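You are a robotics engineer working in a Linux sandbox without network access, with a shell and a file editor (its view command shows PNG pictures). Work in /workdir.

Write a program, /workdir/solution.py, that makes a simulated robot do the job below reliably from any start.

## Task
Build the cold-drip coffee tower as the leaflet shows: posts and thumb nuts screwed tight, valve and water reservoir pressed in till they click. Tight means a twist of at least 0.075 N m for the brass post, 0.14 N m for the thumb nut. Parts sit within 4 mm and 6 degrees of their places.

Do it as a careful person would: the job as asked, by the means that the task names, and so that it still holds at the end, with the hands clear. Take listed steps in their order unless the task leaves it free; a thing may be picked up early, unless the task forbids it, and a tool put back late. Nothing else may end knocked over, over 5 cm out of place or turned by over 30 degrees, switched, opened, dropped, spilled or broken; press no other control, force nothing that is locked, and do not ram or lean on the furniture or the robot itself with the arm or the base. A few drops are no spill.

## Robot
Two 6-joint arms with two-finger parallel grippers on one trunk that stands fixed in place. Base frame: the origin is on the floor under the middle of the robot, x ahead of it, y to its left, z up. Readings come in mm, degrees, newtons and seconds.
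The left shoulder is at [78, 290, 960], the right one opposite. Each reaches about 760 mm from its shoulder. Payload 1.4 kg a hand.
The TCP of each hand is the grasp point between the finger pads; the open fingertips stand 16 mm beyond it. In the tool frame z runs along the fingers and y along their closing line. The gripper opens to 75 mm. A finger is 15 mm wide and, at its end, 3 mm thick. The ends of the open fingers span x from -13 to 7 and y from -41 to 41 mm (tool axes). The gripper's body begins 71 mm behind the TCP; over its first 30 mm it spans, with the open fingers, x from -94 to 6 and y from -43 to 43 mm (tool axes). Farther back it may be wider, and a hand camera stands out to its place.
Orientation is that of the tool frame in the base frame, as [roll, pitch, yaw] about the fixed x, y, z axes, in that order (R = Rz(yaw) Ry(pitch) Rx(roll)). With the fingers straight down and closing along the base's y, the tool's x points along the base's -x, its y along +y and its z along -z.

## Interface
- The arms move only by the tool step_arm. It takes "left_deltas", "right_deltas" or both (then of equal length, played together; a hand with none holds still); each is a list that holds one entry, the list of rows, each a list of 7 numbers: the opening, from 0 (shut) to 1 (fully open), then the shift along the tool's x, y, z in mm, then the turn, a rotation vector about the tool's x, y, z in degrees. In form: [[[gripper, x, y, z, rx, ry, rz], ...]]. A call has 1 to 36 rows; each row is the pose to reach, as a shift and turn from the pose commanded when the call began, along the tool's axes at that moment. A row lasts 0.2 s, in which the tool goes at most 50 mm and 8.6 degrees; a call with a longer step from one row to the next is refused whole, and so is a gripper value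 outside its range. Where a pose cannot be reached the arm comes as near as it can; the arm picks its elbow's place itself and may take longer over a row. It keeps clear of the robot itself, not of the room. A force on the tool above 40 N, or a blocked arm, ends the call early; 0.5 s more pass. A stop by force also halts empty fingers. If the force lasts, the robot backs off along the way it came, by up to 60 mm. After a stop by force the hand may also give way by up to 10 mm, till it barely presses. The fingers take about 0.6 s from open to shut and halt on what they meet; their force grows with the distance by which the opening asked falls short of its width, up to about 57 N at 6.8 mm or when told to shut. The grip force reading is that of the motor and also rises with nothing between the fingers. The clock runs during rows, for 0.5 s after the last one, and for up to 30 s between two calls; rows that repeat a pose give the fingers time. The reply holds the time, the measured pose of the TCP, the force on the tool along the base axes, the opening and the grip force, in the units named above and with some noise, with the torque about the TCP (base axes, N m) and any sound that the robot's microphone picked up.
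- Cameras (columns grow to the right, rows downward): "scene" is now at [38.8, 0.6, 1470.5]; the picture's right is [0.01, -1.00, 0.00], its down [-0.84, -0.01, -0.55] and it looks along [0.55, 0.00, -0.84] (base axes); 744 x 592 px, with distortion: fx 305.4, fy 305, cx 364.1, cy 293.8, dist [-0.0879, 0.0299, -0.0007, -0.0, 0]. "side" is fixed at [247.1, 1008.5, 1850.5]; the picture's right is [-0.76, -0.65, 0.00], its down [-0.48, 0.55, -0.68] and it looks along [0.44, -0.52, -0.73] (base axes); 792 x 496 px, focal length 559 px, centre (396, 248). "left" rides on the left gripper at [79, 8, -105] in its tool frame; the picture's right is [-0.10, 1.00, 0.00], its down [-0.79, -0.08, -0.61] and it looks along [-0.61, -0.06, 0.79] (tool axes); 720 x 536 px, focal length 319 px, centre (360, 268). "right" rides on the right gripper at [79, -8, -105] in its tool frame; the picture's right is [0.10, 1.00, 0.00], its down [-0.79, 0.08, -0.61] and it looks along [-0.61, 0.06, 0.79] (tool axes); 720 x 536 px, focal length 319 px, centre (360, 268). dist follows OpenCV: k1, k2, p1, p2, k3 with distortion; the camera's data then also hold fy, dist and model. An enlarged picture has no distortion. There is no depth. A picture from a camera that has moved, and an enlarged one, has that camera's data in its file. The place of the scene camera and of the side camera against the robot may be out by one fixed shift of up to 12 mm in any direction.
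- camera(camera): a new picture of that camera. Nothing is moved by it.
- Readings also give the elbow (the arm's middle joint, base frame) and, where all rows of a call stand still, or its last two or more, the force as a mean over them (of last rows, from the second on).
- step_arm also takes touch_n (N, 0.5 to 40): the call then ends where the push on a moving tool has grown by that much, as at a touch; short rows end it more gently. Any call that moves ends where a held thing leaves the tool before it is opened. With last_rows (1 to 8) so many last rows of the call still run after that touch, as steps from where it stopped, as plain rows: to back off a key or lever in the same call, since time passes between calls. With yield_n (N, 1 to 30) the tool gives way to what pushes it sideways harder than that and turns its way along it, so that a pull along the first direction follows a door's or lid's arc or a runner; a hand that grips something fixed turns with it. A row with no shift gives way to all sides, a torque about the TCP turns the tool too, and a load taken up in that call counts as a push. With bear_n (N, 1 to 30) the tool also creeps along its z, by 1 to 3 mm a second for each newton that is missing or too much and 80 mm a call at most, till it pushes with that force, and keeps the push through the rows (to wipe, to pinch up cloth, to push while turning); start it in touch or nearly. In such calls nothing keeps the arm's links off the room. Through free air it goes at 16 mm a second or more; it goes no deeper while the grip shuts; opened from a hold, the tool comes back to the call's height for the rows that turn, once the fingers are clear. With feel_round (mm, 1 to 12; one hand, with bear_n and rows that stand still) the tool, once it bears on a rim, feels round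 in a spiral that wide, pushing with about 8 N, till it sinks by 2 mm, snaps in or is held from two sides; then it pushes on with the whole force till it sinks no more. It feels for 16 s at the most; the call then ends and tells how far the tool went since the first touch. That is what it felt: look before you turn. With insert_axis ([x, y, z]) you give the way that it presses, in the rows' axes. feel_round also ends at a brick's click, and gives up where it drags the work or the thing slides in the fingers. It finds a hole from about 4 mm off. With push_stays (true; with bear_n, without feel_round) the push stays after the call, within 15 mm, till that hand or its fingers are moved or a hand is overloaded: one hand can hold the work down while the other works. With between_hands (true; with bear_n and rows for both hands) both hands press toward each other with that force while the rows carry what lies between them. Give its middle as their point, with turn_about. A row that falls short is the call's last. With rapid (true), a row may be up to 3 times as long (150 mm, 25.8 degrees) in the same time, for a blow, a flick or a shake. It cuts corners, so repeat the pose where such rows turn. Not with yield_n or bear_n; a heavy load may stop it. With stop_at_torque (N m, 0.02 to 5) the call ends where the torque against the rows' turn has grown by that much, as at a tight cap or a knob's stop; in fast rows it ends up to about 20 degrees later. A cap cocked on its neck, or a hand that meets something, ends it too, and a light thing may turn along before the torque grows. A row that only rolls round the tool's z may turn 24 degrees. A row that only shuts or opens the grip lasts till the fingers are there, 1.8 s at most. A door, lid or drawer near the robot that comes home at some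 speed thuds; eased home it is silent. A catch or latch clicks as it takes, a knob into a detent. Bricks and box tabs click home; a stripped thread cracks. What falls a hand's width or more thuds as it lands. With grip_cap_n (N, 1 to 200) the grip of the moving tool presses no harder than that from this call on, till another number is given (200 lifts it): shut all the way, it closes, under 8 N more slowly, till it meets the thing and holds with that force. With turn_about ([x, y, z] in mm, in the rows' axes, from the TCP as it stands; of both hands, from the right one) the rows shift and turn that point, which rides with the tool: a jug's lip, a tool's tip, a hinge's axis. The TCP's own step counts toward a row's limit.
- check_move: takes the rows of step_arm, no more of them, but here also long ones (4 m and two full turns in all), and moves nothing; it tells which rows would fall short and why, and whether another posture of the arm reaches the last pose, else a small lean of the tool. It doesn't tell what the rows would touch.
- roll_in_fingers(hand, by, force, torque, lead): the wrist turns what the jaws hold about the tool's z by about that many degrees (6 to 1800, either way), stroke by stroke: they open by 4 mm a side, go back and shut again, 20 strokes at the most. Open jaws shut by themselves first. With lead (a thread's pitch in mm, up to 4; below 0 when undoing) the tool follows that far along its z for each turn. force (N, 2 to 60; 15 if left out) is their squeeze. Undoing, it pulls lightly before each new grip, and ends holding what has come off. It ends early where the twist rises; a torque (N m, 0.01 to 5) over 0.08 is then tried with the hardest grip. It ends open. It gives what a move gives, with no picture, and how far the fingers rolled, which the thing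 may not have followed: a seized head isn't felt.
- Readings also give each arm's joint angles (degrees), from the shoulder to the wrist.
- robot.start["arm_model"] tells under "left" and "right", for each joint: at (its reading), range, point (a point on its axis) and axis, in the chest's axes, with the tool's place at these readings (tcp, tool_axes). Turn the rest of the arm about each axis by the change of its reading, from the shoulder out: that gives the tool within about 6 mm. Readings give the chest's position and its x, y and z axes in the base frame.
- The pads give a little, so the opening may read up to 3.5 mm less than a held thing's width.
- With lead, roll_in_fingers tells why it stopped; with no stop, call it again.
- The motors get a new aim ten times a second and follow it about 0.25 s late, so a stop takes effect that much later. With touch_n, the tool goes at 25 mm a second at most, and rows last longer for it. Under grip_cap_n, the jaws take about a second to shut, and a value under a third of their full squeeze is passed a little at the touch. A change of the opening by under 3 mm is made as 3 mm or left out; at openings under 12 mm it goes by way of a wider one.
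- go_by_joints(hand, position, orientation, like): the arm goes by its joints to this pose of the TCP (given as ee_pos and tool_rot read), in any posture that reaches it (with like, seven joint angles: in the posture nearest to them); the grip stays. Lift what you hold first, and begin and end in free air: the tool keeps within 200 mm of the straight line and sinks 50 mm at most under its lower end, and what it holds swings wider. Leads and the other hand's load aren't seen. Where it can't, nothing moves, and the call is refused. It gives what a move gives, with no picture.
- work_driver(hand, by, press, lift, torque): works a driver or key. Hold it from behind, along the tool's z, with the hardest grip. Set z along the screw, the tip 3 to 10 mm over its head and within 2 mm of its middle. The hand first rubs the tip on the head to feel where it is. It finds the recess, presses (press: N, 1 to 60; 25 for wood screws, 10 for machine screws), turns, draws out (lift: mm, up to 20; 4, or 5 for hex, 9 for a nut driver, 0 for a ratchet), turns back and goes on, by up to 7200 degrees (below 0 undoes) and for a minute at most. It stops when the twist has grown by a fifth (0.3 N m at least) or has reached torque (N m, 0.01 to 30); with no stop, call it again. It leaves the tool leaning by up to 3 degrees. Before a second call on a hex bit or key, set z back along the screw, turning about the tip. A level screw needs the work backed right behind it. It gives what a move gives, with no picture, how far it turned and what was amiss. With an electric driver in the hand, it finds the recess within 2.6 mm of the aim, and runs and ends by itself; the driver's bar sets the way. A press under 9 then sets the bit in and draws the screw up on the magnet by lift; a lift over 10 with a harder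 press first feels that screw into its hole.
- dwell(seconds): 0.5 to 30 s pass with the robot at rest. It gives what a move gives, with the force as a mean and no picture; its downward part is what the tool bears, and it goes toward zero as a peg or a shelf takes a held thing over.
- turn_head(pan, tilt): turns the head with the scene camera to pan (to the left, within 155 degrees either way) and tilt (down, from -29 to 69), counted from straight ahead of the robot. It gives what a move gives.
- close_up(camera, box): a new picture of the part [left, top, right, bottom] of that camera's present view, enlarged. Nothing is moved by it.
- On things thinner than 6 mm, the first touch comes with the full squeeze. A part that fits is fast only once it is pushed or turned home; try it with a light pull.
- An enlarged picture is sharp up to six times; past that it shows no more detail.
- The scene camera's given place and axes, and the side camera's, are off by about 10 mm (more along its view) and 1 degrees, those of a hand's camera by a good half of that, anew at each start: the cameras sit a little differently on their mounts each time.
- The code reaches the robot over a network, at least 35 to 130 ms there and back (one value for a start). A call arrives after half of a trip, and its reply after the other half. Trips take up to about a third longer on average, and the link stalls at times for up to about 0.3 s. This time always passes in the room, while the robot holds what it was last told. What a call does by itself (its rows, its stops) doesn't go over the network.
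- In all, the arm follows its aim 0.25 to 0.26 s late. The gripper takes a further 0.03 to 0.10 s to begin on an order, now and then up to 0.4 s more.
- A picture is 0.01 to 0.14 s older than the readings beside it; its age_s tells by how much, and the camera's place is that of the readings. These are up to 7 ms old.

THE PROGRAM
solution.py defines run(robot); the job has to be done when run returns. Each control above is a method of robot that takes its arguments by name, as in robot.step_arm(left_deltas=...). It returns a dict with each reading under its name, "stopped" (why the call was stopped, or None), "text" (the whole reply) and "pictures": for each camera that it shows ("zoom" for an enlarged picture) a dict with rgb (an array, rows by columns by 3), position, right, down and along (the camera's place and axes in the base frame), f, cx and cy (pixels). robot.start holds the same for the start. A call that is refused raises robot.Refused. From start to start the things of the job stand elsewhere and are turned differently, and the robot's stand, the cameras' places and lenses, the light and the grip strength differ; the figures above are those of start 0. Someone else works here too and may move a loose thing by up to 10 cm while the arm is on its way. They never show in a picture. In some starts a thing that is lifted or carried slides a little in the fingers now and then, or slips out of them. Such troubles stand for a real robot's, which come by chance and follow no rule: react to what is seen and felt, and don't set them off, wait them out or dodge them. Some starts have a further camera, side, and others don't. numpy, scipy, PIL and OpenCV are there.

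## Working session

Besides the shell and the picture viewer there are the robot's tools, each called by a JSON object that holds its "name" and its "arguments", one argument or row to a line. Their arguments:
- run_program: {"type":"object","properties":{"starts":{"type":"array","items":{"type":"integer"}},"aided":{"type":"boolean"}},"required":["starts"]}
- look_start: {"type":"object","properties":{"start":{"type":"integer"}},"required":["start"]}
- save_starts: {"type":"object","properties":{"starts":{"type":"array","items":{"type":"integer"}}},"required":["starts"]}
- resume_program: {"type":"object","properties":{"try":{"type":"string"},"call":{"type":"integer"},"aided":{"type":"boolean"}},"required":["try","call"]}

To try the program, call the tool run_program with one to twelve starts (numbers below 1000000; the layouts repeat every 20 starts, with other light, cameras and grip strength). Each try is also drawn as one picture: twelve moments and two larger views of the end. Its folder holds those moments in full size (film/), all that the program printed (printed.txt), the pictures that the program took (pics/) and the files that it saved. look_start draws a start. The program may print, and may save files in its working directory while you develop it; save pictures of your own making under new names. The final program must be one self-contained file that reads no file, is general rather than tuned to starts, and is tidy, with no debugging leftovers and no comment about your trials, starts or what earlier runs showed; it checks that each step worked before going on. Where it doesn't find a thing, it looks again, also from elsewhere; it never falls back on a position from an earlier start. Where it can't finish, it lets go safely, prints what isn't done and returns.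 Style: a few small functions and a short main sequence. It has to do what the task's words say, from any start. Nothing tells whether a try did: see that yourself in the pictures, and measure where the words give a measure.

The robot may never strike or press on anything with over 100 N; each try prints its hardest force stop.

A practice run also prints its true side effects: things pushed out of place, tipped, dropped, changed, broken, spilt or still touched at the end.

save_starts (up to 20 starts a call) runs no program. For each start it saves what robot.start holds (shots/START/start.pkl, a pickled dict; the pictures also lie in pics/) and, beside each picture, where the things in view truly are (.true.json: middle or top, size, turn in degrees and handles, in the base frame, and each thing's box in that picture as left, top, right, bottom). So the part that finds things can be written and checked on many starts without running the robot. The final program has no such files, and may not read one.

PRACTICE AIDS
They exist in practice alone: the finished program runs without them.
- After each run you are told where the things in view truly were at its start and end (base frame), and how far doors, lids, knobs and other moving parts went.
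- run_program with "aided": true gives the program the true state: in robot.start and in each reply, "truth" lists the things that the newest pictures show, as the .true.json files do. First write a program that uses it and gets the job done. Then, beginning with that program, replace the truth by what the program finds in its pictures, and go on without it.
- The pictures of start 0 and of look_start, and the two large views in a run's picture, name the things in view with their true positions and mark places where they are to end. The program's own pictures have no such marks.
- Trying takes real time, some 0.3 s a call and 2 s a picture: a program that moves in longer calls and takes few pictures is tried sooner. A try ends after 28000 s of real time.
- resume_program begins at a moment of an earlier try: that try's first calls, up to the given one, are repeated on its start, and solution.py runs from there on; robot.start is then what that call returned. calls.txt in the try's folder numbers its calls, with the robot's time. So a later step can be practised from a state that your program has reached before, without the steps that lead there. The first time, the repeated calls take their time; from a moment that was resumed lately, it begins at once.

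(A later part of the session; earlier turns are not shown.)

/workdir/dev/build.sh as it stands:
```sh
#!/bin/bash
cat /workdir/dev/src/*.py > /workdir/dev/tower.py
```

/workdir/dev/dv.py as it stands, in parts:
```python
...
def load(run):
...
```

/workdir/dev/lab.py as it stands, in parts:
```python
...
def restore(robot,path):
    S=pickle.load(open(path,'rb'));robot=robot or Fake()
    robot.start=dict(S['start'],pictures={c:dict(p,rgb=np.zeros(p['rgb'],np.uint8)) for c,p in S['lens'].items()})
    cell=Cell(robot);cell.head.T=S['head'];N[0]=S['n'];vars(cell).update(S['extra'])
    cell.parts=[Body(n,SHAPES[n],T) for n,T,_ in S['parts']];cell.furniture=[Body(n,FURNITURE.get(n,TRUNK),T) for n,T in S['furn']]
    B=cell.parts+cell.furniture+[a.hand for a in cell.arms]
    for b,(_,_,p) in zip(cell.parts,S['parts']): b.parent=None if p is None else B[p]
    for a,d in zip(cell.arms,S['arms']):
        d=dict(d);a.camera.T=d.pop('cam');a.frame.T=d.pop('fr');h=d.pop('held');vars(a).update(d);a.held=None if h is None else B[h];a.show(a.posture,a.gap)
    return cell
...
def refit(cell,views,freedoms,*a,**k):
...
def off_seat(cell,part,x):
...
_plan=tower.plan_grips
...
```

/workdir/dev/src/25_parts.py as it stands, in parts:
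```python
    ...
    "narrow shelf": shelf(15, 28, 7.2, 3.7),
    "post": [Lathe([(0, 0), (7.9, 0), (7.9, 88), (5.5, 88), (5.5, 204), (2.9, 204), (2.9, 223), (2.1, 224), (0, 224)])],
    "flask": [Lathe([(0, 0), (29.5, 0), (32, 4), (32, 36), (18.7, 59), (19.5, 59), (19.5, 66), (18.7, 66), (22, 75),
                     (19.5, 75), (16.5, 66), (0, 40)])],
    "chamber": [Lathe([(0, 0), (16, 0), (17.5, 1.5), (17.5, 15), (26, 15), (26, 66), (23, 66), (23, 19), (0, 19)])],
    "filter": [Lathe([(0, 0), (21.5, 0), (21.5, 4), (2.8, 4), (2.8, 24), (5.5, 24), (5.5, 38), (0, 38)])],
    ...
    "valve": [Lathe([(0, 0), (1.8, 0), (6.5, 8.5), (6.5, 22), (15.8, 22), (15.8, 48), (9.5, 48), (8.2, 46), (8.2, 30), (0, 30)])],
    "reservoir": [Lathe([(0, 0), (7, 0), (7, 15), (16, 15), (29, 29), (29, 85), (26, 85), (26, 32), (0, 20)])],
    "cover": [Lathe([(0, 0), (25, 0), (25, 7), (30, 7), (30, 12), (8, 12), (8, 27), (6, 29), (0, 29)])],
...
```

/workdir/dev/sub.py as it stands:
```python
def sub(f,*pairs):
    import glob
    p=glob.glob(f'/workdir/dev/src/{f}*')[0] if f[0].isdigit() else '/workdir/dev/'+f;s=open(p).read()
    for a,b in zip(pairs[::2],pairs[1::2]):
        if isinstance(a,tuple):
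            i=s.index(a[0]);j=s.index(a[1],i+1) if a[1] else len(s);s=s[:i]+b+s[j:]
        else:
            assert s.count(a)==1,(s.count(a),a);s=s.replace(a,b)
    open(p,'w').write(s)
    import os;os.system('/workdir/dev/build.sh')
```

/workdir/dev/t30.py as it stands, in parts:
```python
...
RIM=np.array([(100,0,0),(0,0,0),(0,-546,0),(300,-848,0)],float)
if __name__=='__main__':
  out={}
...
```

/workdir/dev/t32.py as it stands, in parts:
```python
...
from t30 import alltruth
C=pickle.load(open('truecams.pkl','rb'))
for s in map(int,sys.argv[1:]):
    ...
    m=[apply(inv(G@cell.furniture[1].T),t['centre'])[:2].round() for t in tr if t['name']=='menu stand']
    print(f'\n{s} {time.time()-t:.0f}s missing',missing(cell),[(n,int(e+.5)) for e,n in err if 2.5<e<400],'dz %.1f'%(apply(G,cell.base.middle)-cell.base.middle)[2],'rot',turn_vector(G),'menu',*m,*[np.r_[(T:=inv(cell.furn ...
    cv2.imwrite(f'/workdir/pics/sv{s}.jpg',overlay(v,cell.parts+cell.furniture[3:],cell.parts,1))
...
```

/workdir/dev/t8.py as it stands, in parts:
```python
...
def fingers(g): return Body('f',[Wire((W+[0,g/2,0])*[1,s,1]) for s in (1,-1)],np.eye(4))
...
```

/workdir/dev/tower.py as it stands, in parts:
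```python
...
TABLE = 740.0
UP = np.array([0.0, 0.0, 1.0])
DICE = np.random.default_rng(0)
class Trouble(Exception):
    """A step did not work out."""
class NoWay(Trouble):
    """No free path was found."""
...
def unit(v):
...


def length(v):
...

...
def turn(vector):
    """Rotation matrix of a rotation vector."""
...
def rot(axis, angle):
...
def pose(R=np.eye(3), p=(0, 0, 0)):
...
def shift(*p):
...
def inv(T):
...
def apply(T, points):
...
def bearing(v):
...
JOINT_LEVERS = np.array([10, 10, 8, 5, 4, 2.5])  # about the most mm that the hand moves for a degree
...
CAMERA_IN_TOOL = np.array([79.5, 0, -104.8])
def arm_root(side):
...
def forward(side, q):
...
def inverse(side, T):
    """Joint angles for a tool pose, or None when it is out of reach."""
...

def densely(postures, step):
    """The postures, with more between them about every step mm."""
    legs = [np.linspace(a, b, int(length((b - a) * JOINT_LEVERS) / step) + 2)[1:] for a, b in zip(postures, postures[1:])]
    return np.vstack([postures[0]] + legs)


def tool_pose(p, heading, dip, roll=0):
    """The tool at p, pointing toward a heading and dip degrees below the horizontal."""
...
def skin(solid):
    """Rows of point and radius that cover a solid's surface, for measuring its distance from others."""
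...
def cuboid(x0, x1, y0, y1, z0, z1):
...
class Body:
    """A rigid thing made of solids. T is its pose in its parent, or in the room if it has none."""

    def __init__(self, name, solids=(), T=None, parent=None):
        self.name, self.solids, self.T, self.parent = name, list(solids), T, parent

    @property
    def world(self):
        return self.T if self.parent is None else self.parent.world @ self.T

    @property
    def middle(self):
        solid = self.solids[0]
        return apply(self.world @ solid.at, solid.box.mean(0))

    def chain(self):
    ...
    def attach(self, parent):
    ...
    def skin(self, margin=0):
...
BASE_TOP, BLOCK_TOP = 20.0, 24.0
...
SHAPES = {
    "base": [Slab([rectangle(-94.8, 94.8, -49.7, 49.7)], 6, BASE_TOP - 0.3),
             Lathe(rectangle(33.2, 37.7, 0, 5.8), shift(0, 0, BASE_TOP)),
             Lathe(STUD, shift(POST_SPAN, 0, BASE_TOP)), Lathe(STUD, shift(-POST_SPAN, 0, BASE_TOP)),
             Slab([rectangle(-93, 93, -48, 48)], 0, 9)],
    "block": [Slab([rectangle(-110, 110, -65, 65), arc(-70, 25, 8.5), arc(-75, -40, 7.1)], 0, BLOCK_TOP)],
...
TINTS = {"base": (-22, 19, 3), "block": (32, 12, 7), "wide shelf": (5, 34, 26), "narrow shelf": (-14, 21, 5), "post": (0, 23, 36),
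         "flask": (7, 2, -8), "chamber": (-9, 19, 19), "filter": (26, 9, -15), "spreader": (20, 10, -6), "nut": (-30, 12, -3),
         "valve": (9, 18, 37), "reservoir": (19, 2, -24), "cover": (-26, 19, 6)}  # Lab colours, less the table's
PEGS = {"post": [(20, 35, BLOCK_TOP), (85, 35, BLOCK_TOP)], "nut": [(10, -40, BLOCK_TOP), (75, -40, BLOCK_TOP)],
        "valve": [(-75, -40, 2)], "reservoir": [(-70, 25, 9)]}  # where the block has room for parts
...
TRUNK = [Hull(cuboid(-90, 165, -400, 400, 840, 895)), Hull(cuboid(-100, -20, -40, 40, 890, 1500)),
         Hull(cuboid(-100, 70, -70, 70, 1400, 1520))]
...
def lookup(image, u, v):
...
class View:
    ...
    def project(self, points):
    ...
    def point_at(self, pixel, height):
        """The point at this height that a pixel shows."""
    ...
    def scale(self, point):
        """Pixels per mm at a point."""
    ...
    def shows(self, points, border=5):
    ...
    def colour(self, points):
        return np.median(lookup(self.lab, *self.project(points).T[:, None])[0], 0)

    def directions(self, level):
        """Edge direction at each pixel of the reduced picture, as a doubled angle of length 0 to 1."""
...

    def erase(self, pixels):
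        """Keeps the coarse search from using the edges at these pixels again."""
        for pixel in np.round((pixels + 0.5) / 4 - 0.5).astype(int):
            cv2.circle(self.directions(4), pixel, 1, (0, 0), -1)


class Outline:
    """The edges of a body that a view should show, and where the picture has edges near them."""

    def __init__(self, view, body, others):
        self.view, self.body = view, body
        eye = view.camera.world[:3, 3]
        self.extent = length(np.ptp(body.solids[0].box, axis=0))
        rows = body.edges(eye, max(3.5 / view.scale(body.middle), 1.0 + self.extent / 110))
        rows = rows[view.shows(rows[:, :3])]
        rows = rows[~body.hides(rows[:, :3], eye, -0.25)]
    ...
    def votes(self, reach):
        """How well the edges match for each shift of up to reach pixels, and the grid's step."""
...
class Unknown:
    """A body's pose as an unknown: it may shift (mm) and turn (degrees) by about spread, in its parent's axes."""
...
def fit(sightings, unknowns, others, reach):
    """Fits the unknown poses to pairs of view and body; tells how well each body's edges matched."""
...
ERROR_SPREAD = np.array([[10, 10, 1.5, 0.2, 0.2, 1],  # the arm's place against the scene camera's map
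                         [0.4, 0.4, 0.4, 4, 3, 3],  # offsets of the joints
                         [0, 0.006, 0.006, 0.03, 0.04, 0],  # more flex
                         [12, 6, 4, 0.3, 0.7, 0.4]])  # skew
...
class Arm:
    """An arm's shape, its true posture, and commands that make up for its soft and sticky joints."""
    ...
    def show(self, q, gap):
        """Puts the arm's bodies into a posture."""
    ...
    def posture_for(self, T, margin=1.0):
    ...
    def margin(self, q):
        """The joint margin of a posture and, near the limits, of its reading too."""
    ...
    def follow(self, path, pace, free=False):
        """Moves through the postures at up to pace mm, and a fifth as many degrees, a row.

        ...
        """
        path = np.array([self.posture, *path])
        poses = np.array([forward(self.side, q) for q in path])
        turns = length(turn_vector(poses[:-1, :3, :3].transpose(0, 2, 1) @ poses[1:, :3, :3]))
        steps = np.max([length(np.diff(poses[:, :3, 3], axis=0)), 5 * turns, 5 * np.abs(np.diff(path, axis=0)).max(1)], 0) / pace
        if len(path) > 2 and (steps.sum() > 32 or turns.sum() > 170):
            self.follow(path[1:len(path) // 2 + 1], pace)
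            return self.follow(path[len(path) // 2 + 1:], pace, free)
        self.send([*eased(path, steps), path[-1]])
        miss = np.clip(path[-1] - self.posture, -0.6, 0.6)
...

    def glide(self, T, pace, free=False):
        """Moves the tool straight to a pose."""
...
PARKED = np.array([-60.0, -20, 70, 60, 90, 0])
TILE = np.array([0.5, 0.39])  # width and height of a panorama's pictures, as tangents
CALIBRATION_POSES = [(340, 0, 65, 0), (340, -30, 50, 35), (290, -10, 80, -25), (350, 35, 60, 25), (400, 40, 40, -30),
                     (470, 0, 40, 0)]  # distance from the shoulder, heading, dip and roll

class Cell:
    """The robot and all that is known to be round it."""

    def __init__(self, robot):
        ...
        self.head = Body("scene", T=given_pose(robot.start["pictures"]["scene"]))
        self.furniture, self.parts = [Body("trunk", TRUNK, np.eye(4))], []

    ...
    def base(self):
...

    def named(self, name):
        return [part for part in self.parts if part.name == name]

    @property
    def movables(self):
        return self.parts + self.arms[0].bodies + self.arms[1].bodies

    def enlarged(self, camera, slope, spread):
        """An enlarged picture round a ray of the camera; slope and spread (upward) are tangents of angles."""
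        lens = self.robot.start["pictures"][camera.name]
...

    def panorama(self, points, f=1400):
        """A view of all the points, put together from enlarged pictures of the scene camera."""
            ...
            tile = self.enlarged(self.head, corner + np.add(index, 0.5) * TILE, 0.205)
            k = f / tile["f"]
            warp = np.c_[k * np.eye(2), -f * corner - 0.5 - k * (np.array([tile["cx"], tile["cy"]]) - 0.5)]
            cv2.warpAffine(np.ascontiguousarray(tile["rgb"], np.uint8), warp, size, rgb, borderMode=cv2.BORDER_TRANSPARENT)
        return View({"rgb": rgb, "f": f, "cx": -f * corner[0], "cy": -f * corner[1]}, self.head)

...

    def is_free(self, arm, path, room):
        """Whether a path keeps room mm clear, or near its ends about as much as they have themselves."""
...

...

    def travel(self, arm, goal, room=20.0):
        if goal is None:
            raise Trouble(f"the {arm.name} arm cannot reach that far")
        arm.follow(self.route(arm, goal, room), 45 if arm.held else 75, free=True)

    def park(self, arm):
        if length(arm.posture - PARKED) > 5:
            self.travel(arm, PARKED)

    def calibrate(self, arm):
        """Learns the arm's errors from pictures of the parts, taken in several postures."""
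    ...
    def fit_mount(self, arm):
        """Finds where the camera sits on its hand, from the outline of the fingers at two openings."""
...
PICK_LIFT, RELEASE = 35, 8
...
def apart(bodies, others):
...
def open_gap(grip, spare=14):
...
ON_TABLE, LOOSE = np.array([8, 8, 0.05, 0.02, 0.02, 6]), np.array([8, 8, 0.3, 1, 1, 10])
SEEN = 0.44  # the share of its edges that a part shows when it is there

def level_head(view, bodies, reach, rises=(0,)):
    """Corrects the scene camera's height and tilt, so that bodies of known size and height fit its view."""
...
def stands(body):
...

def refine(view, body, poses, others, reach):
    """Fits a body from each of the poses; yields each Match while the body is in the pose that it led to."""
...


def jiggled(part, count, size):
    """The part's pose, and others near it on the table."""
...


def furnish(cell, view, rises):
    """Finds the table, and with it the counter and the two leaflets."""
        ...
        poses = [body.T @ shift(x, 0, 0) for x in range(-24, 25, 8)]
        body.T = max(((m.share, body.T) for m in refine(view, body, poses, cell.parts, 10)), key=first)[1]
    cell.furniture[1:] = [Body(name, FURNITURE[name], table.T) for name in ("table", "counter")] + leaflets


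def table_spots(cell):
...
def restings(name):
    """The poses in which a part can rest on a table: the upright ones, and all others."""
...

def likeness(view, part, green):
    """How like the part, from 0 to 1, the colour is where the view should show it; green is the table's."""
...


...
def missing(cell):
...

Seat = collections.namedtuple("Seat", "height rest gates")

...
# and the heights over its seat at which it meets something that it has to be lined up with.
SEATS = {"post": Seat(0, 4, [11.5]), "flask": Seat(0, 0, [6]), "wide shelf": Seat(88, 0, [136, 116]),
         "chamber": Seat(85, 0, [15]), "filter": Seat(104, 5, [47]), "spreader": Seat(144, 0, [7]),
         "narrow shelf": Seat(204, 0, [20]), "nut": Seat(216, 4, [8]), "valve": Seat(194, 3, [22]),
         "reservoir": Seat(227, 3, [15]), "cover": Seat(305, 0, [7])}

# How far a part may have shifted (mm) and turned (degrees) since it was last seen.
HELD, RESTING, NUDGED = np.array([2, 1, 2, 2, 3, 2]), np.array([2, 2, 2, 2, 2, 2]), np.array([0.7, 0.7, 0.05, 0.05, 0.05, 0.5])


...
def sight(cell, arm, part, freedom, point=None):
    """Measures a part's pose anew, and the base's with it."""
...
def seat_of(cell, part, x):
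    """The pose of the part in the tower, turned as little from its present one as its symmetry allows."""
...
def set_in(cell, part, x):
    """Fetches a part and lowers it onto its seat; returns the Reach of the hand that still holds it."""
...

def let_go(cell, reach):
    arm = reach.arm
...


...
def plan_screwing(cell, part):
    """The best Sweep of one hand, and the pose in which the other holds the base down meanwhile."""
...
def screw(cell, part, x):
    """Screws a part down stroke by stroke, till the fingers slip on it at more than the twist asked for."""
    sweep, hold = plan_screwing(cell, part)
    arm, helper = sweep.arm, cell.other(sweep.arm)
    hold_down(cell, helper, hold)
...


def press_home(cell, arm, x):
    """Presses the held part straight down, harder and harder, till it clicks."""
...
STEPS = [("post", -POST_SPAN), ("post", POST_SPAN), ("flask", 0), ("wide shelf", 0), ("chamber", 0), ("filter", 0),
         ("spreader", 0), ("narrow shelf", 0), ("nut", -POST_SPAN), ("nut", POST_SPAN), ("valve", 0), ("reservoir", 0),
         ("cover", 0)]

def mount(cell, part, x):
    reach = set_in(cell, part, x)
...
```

View /workdir/pics/a.jpg

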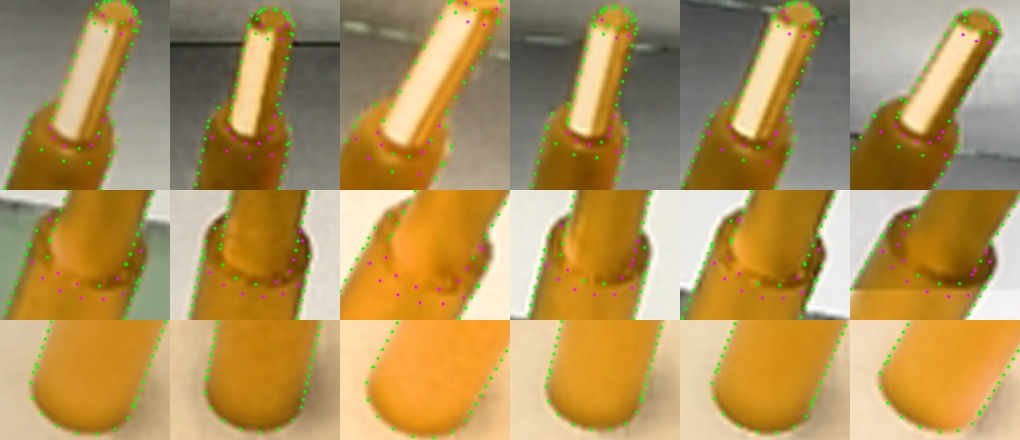

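```bash
cd /workdir/dev; export OMP_NUM_THREADS=1 OPENBLAS_NUM_THREADS=1; python - <<'E'
from sub import sub
sub('25','(7.9, 88), (5.5, 88), (5.5, 204), (2.9, 204), (2.9, 223), (2.1, 224), (0, 224)','(7.9, 90), (5.5, 90), (5.5, 204.5), (2.9, 206.3), (2.9, 223), (2.1, 224), (0, 224)',
 '(17.5, 15), (26, 15)','(17.5, 16), (26, 16)')
sub('70',('SEATS = {','\n\n# How far'),'''SEATS = {"post": Seat(0, 4, [11.5]), "flask": Seat(0, 0, [6]), "wide shelf": Seat(90, 0, [134, 116]),
         "chamber": Seat(86, 0, [16]), "filter": Seat(105, 8, [47]), "spreader": Seat(145, 0, [7]),
         "narrow shelf": Seat(206, 0, [18]), "nut": Seat(218, 3, [6]), "valve": Seat(196, 3, [22]),
         "reservoir": Seat(229, 3, [15]), "cover": Seat(307, 0, [7])}''')
sub('10','''def densely(postures, step):''','''def span(change):
    """About how many mm the hand moves for a change of posture."""
    return length(change * JOINT_LEVERS)


def densely(postures, step):''','length((b - a) * JOINT_LEVERS)','span(b - a)')
sub('40','''        path = np.array([self.posture, *path])
''','''        path, pace, half = np.array([self.posture, *path]), np.broadcast_to(pace, len(path)), len(path) // 2
''',('        if len(path) > 2 and','        self.send([*eased'),'''        if half and (steps.sum() > 32 or turns.sum() > 170):
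            self.follow(path[1:half + 1], pace[:half])
            return self.follow(path[half + 1:], pace[half:], free)
''')
sub('45',('    def is_free','    def park'),'''    def travel(self, arm, goal, room=20.0):
        """Moves to a posture round all that is in the way, and the more slowly the nearer it passes."""
        if goal is None:
            raise Trouble(f"the {arm.name} arm cannot reach that far")
        clearance = functools.partial(self.clearance, arm, gap=max(arm.gap, arm.opening))
        path = densely(Router(arm, goal, room, clearance).find(), 20)[1:]
        arm.follow(path, np.clip(2.5 * clearance(path), 12, 45 if arm.held else 75), free=True)

''','class Cell:','''class Router:
    """Finds a path of postures that keeps room mm clear, or near its ends about as much as they have themselves."""

    def __init__(self, arm, goal, room, clearance):
        self.arm, self.room, self.clearance, self.ends = arm, room, clearance, np.array([arm.posture, goal])
        at_ends = clearance(self.ends)
        self.least = np.clip(1, at_ends - 5, at_ends - 0.7)

    def is_free(self, a, b):
        for path in (densely([a, b], step) for step in (100, 14)):
            wanted = (self.least + 0.06 * span(path[:, None] - self.ends)).min(1)
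            if (self.clearance(path) < np.minimum(wanted, self.room)).any():
                return False
        return True

    def stray(self, q):
        """A random posture near this one, more likely up and back."""
        T, size = forward(self.arm.side, q), DICE.choice((15, 40, 100))
        move = DICE.random(3) @ [UP, -T[:3, 2], 0.6 * DICE.normal(size=3)]
        return inverse(self.arm.side, pose(turn(DICE.normal(0, DICE.random() * size / 4, 3)) @ T[:3, :3], T[:3, 3] + size * move))

    def shorten(self, path):
        leap = next(k for k in range(len(path) - 1, 0, -1) if k == 1 or self.is_free(path[0], path[k]))
        return [path[0], *(self.shorten(path[leap:]) if leap < len(path) - 1 else path[-1:])]

    def find(self):
        """Grows branches from both ends till two of them can be joined."""
        if self.is_free(*self.ends):
            return self.ends
        trees = [[[q]] for q in self.ends]
        for side in (0, 1) * 600:
            branch = trees[side][int(len(trees[side]) * DICE.random() ** 0.7)]
            q = self.stray(branch[-1])
            if self.arm.margin(q) > min(5, self.arm.margin(branch[-1])) and self.is_free(branch[-1], q):
                trees[side].append(branch + [q])
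                other = max(trees[1 - side], key=lambda other: len(other) * DICE.random())
                if self.is_free(q, other[-1]):
                    return self.shorten((branch + [q] + other[::-1])[::1 - 2 * side])
        raise NoWay(f"no free way for the {self.arm.name} arm")


class Cell:''',
('TILE = ','CALIBRATION'),'''TILE = np.array([700, 546])  # the pixels that each enlarged picture adds to a panorama
''',('    def panorama','            k = f / tile'),'''    def panorama(self, camera, points):
        """A view of all the points, put together from enlarged pictures."""
        P, f = apply(inv(camera.world), points), 1400 if camera is self.head else 750
        pixels = f * np.clip(P[:, :2] / np.maximum(P[:, 2:], 1), (-0.85, -0.65), (0.85, 0.65))
        counts = np.ceil((np.ptp(pixels, axis=0) + 0.15 * f) / TILE).astype(int)
        size = counts * TILE
        corner, rgb = (pixels.min(0) + pixels.max(0) - size) / 2, np.zeros((*size[::-1], 3), np.uint8)
        for index in np.ndindex(*counts):
            tile = self.enlarged(camera, (corner + np.add(index, 0.5) * TILE) / f, 0.53 * TILE[1] / f)
''','-f * corner - 0.5','-corner - 0.5','"cx": -f * corner[0], "cy": -f * corner[1]}, self.head)','"cx": -corner[0], "cy": -corner[1]}, camera)',
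'self.furniture, self.parts = [Body("trunk", TRUNK, np.eye(4))], []','''self.furniture = [Body("trunk", TRUNK, np.eye(4))]
        self.missing, self.parts = [Body(name, SHAPES[name]) for name in SHAPES for _ in PEGS.get(name, "1")], []
        self.base, self.block = self.missing[:2]''',
('    @property\n    def base','    @property\n    def movables'),'''    def named(self, name):
        return [part for part in self.parts if part.name == name]

    def lose(self, part):
        self.parts.remove(part)
        self.missing.append(part)
        part.parent = None

''')
sub('60',('def refine','def jiggled'),'''def refine(views, body, poses, others, reach):
    """Fits a body from each of the poses; yields each Match while the body is in the pose that it led to."""
    for body.T in poses:
        unknown = Unknown(body, ON_TABLE if stands(body) else LOOSE, body.middle)
        yield fit(itertools.product(views, [body]), [unknown], others, reach)[body]


''','refine(view, body, poses, cell','refine([view], body, poses, cell',
('def likeness',''),'''def likeness(view, part, spots):
    """How like the part's own, from 0 to 1, the colour is where the view should show it; the spots show the table's."""
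    colour = view.colour(0.85 * part.skin()[::3, :3] + 0.15 * part.middle) - view.colour(spots)
    return 1 / (1 + (max(length((colour - TINTS[part.name]) * (0.3, 1.3, 1)) - 8, 0) / 15) ** 2)


def guesses(view, part, spots, poses):
    """The likeliest places of the part in these poses, each within 55 mm of one of the spots."""
    found = []
    for spot in spots[view.shows(spots, -50)]:
        here = []
        for T in poses:
            part.T = shift(spot) @ T
            outline = Outline(view, part, [])
            if len(outline) > 30:
                scores, level = outline.votes(55 * view.scale(spot))
                _, score, _, best = cv2.minMaxLoc(scores)
                pixel = view.project(part.middle) + level * (np.array(best) - len(scores) // 2)
                part.T = shift(view.point_at(pixel, part.middle[2]) - part.middle) @ part.T
                here.append((-score * likeness(view, part, spots), part.T))
        found += sorted(here, key=first)[:5]
    return [T for _, T in sorted(found, key=first)[:14]]


def settle(cell, views, part, poses, best):
    """Fits the part from each of the poses; returns the best score and pose so far that is not inside something else."""
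    others = [body for body in cell.movables if part not in body.chain()]
    for match in refine(views, part, poses, cell.movables, 4):
        if match.points > 40 and match.share > best[0] and apart([part], others + cell.furniture) > -4:
            tints = [likeness(view, part, table_spots(cell)) for view in views if view.shows(part.middle)]
            best = max(best, (match.share * max(tints, default=0), part.T), key=first)
    part.T = best[1]
    return best


def locate(cell, views, part, enough=SEEN):
    """Looks for a missing part: where it was, on the block, in the tower, and then all over the table."""
    places = [] if part.T is None else [part.T]
    places += [cell.block.T @ shift(peg) for peg in PEGS.get(part.name, []) if cell.block in cell.parts]
    best = settle(cell, views, part, places, (0, part.T))
    for poses in restings(part.name):
        if best[0] < enough + 0.05:
            best = settle(cell, views, part, [T for view in views for T in guesses(view, part, table_spots(cell), poses)], best)
            for size in (6, 3, 2) if best[0] > 0.2 else ():
                best = settle(cell, views, part, jiggled(part, 12, size), best)
    print(part.name, round(best[0], 2), end="; ")
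    if best[0] > enough:
        cell.missing.remove(part)
        cell.parts.append(part)
        for view in views:
            view.erase(part)


def survey(cell, view):
    """Finds the furniture and the parts in a panorama, and corrects the scene camera by them."""
    furnish(cell, view, range(-30, 31, 10))
    locate(cell, [view], cell.base, 0.3)
    if not cell.parts:
        raise Trouble("the base is not in sight")
    level_head(view, cell.parts, 4, range(-24, 25, 6))
    for part in list(cell.missing):
        locate(cell, [view], part)
    level_head(view, cell.parts, 4)
    furnish(cell, view, ())


def overview(cell, arm):
    """A view of the table from a hand's camera, which stays valid after the arm has gone again."""
    middle = apply(cell.furniture[1].T, (220, -330 + 110 * arm.side, 0)) + DICE.normal(0, 40, 3) * (1, 1, 0)
    heading = bearing(middle - arm_root(arm.side))
    tools = (tool_pose(middle, heading, dip) @ shift(-CAMERA_IN_TOOL - 480 * unit([-0.4, 0, 1])) for dip in range(50, 10, -5))
    postures = (arm.posture_for(T, 6) for T in tools)
    cell.travel(arm, next((q for q in postures if q is not None and cell.clearance(arm, [q], 75)[0] > 30), None))
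    view = cell.panorama(arm.camera, table_spots(cell))
    cell.refit([view], {}, 3, 10)
    view.camera = Body("still", T=arm.camera.world)
    cell.park(arm)
    return view


def review(cell):
    """Checks that the loose parts are still where they were, and looks for those that are not, also from the hands."""
    views = [cell.panorama(cell.head, table_spots(cell))]
    loose = [part for part in cell.parts if part.parent is None]
    matches = cell.refit(views, {part: NUDGED for part in loose}, reach=4)
    for part in loose:
        if matches[part].points > 40 and matches[part].share < 0.42:
            cell.lose(part)
    for arm, enough in ((None, SEEN), *((arm, SEEN - 0.08) for arm in cell.arms if not arm.held)):
        views += [overview(cell, arm)] if arm and cell.missing else []
        for part in cell.parts if cell.missing else ():
            views[-1].erase(part)
        for part in list(cell.missing):
            locate(cell, views, part, enough)


''','SEEN = 0.44 ','SEEN = 0.52 ')
sub('30',('    def erase','\n\nclass Outline'),'''    def erase(self, body):
        """Keeps the coarse search from taking a body's edges for another's."""
        for pixel in np.round((Outline(self, body, []).pixels + 0.5) / 4 - 0.5).astype(int):
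            cv2.circle(self.directions(4), pixel, 1, (0, 0), -1)
''','''        return np.median(lookup(self.lab, *self.project(points).T[:, None])[0], 0)''','''        shown = self.shows(points)
        return np.median(lookup(self.lab, *self.project(points[shown | ~shown.any()]).T[:, None])[0], 0)''')
sub('90',('def mount',''),'''def get_ready(cell):
    """Clears the view, finds all things, and measures the arms against them."""
    for arm in cell.arms:
        raised = arm.posture + (PARKED - arm.posture) * (0.08, 0.35, 0.35, 0.35, 0.35, 0.35)
        arm.follow(densely([arm.posture, raised, PARKED], 40), 60, free=True)
    survey(cell, cell.panorama(cell.head, cuboid(200, 950, -700, 700, TABLE, TABLE + 100)))
    for arm in cell.arms:
        cell.fit_mount(arm)
        cell.calibrate(arm)
        cell.park(arm)


def choose(cell, name, x):
    """The part for a step: the one that is already in its place or in a hand, or else a loose one."""
    parts = [part for part in cell.named(name) if part.parent is not cell.base or abs(part.T[0, 3] - x) < 10]
    if not parts or cell.base in cell.missing:
        raise Trouble(f"the {'base' if parts else name} is nowhere to be seen")
    return min(parts, key=lambda part: (part.parent is None, length(part.middle - cell.base.middle)))


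def mount(cell, part, x):
    if part.parent is not cell.base:
        reach = set_in(cell, part, x)
        if part.name in CLICKS:
            press_home(cell, reach.arm, x)
        let_go(cell, reach, x)
    if part.name in TIGHT:
        screw(cell, part, x)


def do_step(cell, name, x):
    for _ in range(6):
        try:
            stand_back(cell)
            review(cell)
            return mount(cell, choose(cell, name, x), x)
        except (Trouble, cell.robot.Refused) as trouble:
            print(f"Trying the {name} again: {trouble}.")
    raise Trouble(f"the {name} could not be mounted")


def run(robot):
    cell, steps = Cell(robot), list(STEPS)
    try:
        get_ready(cell)
        while steps:
            do_step(cell, *steps[0])
            steps.pop(0)
        print("The tower is built.")
    except (Trouble, robot.Refused) as trouble:
        print(f"Stopping, as {trouble}. Not done: {', '.join(name for name, _ in steps)}.")
    with contextlib.suppress(Trouble, robot.Refused):
        stand_back(cell)
''')
sub('70',('def let_go',''),'''def let_go(cell, reach, x):
    """Leaves the held part in the tower, and checks that it sits there."""
    arm, part = reach.arm, reach.arm.held
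    part.attach(None)
    arm.held = None
    arm.spread(open_gap(reach.grip, RELEASE))
    arm.glide(shift(reach.away) @ arm.hand.world, 10)
    part.T = shift(0, 0, SEATS[part.name].rest * (part.name in TIGHT)) @ seat_of(cell, part, x)
    sight(cell, arm, part, RESTING, part.world[:3, 3] + 20 * UP)
    aside, height, turned = off_seat(cell, part, x)
    if aside > 3.5 or height > 3.5 + SEATS[part.name].rest * (part.name in TIGHT) or turned > 5.5:
        raise Trouble(f"the {part.name} does not sit well")
    part.attach(cell.base)


def stand_back(cell):
    """Ends whatever the hands were doing, and takes them out of the way."""
    for arm in sorted(cell.arms, key=lambda arm: (arm.push, -length(arm.hand.world[:3, 3] - cell.base.middle))):
        if arm.push:
            arm.send([arm.posture] * 6)
        if arm.held and arm.gap < 4:
            cell.lose(arm.held)
            arm.held = None
        if not arm.held and arm.gap > arm.opening + 4:
            arm.spread(arm.gap + RELEASE)
        cell.park(arm)


''','Seat = collections','''TIGHT, CLICKS = {"post": 0.075, "nut": 0.14}, ("valve", "reservoir")  # the twist asked for (N m); what is pressed in
Seat = collections''')
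sub('80','''    sweep, hold = plan_screwing(cell, part)
    arm, helper''','''    stand_back(cell)
    sweep, hold = plan_screwing(cell, part)
    arm, helper''')
sub('lab.py',"cell.parts=[Body(n,SHAPES[n],T) for n,T,_ in S['parts']];","cell.parts=[]\n    for n,T,_ in S['parts']:\n        b=next(b for b in cell.missing if b.name==n);b.T=T;cell.missing.remove(b);cell.parts.append(b)\n    ")
E
sed -i 's/missing(cell)/[p.name for p in cell.missing]/' t32.py
cat > dry.py <<'E'
"""ideal offline run of the whole sequence on a surveyed cell"""
from lab import *
import lab
lab.note=lambda *a:None
def dry(cell,seed):
    rng=np.random.default_rng(seed);W=dict(calls=0,rows=0,worst=(99,))
    for a in cell.arms:
        if not a.samples: a.errors=rng.normal(size=(4,6))*ERROR_SPREAD*[[0],[.8],[.8],[.8]]
    def send(a,Q,push=0.):
        W['calls']+=1;W['rows']+=len(Q);a.posture=np.array(Q[-1]);a.push=push;a.show(a.posture,a.gap if a.opening==0 and a.gap<a.shut else a.opening)
        if a.opening>0 or not getattr(a,'on',0): a.gap=a.opening;a.on=0
        a.show(a.posture,a.gap);return dict(text='click')
    def grip(a,f):
        a.opening=0.;a.on=1
        for g in np.arange(a.gap,-1,-.5):
            a.show(a.posture,g)
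            if apart(cell.parts,a.fingers[:1])+apart(cell.parts,a.fingers[1:])<0 or apart(a.fingers,cell.parts)<-.5: break
        a.gap=max(g,0)
    def grasp(a,g,force=30): a.opening=0.;a.on=1;a.gap=g.width-.6;a.show(a.posture,a.gap)
    def spread(a,o): a.opening=a.gap=min(o,75.);a.on=0;a.show(a.posture,a.gap)
    Arm.shut=99;Arm.send=send;Arm.grip=lambda a,f:None;tower.grasp=grasp;Arm.spread=spread;Arm.learn=lambda a:None
    tower.sight=lambda *a,**k:None;tower.review=lambda c:None;tower.press_home=lambda c,a,x:None
    def stroke(sw,p): p.tw=getattr(p,'tw',0)+np.ptp(sw.headings);W['sw']=np.ptp(sw.headings);return .3*(p.tw>1440)
    tower.stroke=stroke
    return W
if __name__=='__main__':
    s=int(sys.argv[1]);cell=restore(None,f'cells/{s%20+20}.pkl');only=sys.argv[2:]
    C=pickle.load(open('truecams.pkl','rb'))[s%20+20][0]
    if s%20==14: cell.named('valve')[0].T=cell.head.T@inv(C)@pickle.load(open('true_valve.pkl','rb'))[34]
    if s%20==12: cell.named('reservoir')[0].T=cell.head.T@inv(C)@pose(rot('z',-14)@rot('y',53),(693,-144,771))@shift(0,0,-42.5)
    W=dry(cell,s);out=[];P=[];t0=time.time()
    def plan(c,p,*a):
        r=lab._plan(c,p,*a);P.append(''.join(x.arm.name[0].upper() for x in r or []));return r
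    tower.plan_grips=plan
    for n,x in STEPS:
        part=choose(cell,n,x);P.clear();W['sw']=''
        try:
            if only and n not in only: raise Trouble('')
            tower.stand_back(cell);mount(cell,part,x);tower.stand_back(cell);out.append(f"{n[:2]}{'+'.join(P)}{W['sw']}")
        except Exception as e:
            if str(e): out.append(f"{n[:2]}{'+'.join(P)}[{str(e)[:28]} @{[f.name for f in traceback.extract_tb(e.__traceback__)][2:]}]".replace("'",''))
            for a in cell.arms: a.held=None;a.posture=PARKED;a.opening=a.gap=75.;a.push=0;a.show(PARKED,75)
        part.parent=cell.base;part.T=shift(x,0,BASE_TOP+SEATS[n].height)
    print(s,'%.0fs'%(time.time()-t0),*out)
E
cat > dry.sh <<'E'
export OMP_NUM_THREADS=1 OPENBLAS_NUM_THREADS=1
echo $1 | tr ' ' '\n' | xargs -P2 -I{} python dry.py {} "${@:2}" 2>&1 | sort -n
E
timeout 570 bash dry.sh "21 33"
```

```text
21 56s poR[function object has no att @[screw, plan_screwing]] poR[function object has no att @[screw, plan_screwing]] flL wiRL chL fiL spL naR nuL[function object has no att @[screw, plan_screwing]] nuR[function object has no att @[screw, plan_screwing]] vaR reL coR
33 57s poR[function object has no att @[screw, plan_screwing]] poR[function object has no att @[screw, plan_screwing]] flR wiRL chR fiR spR naRL nuR[function object has no att @[screw, plan_screwing]] nuR[function object has no att @[screw, plan_screwing]] vaR reR coLR
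```

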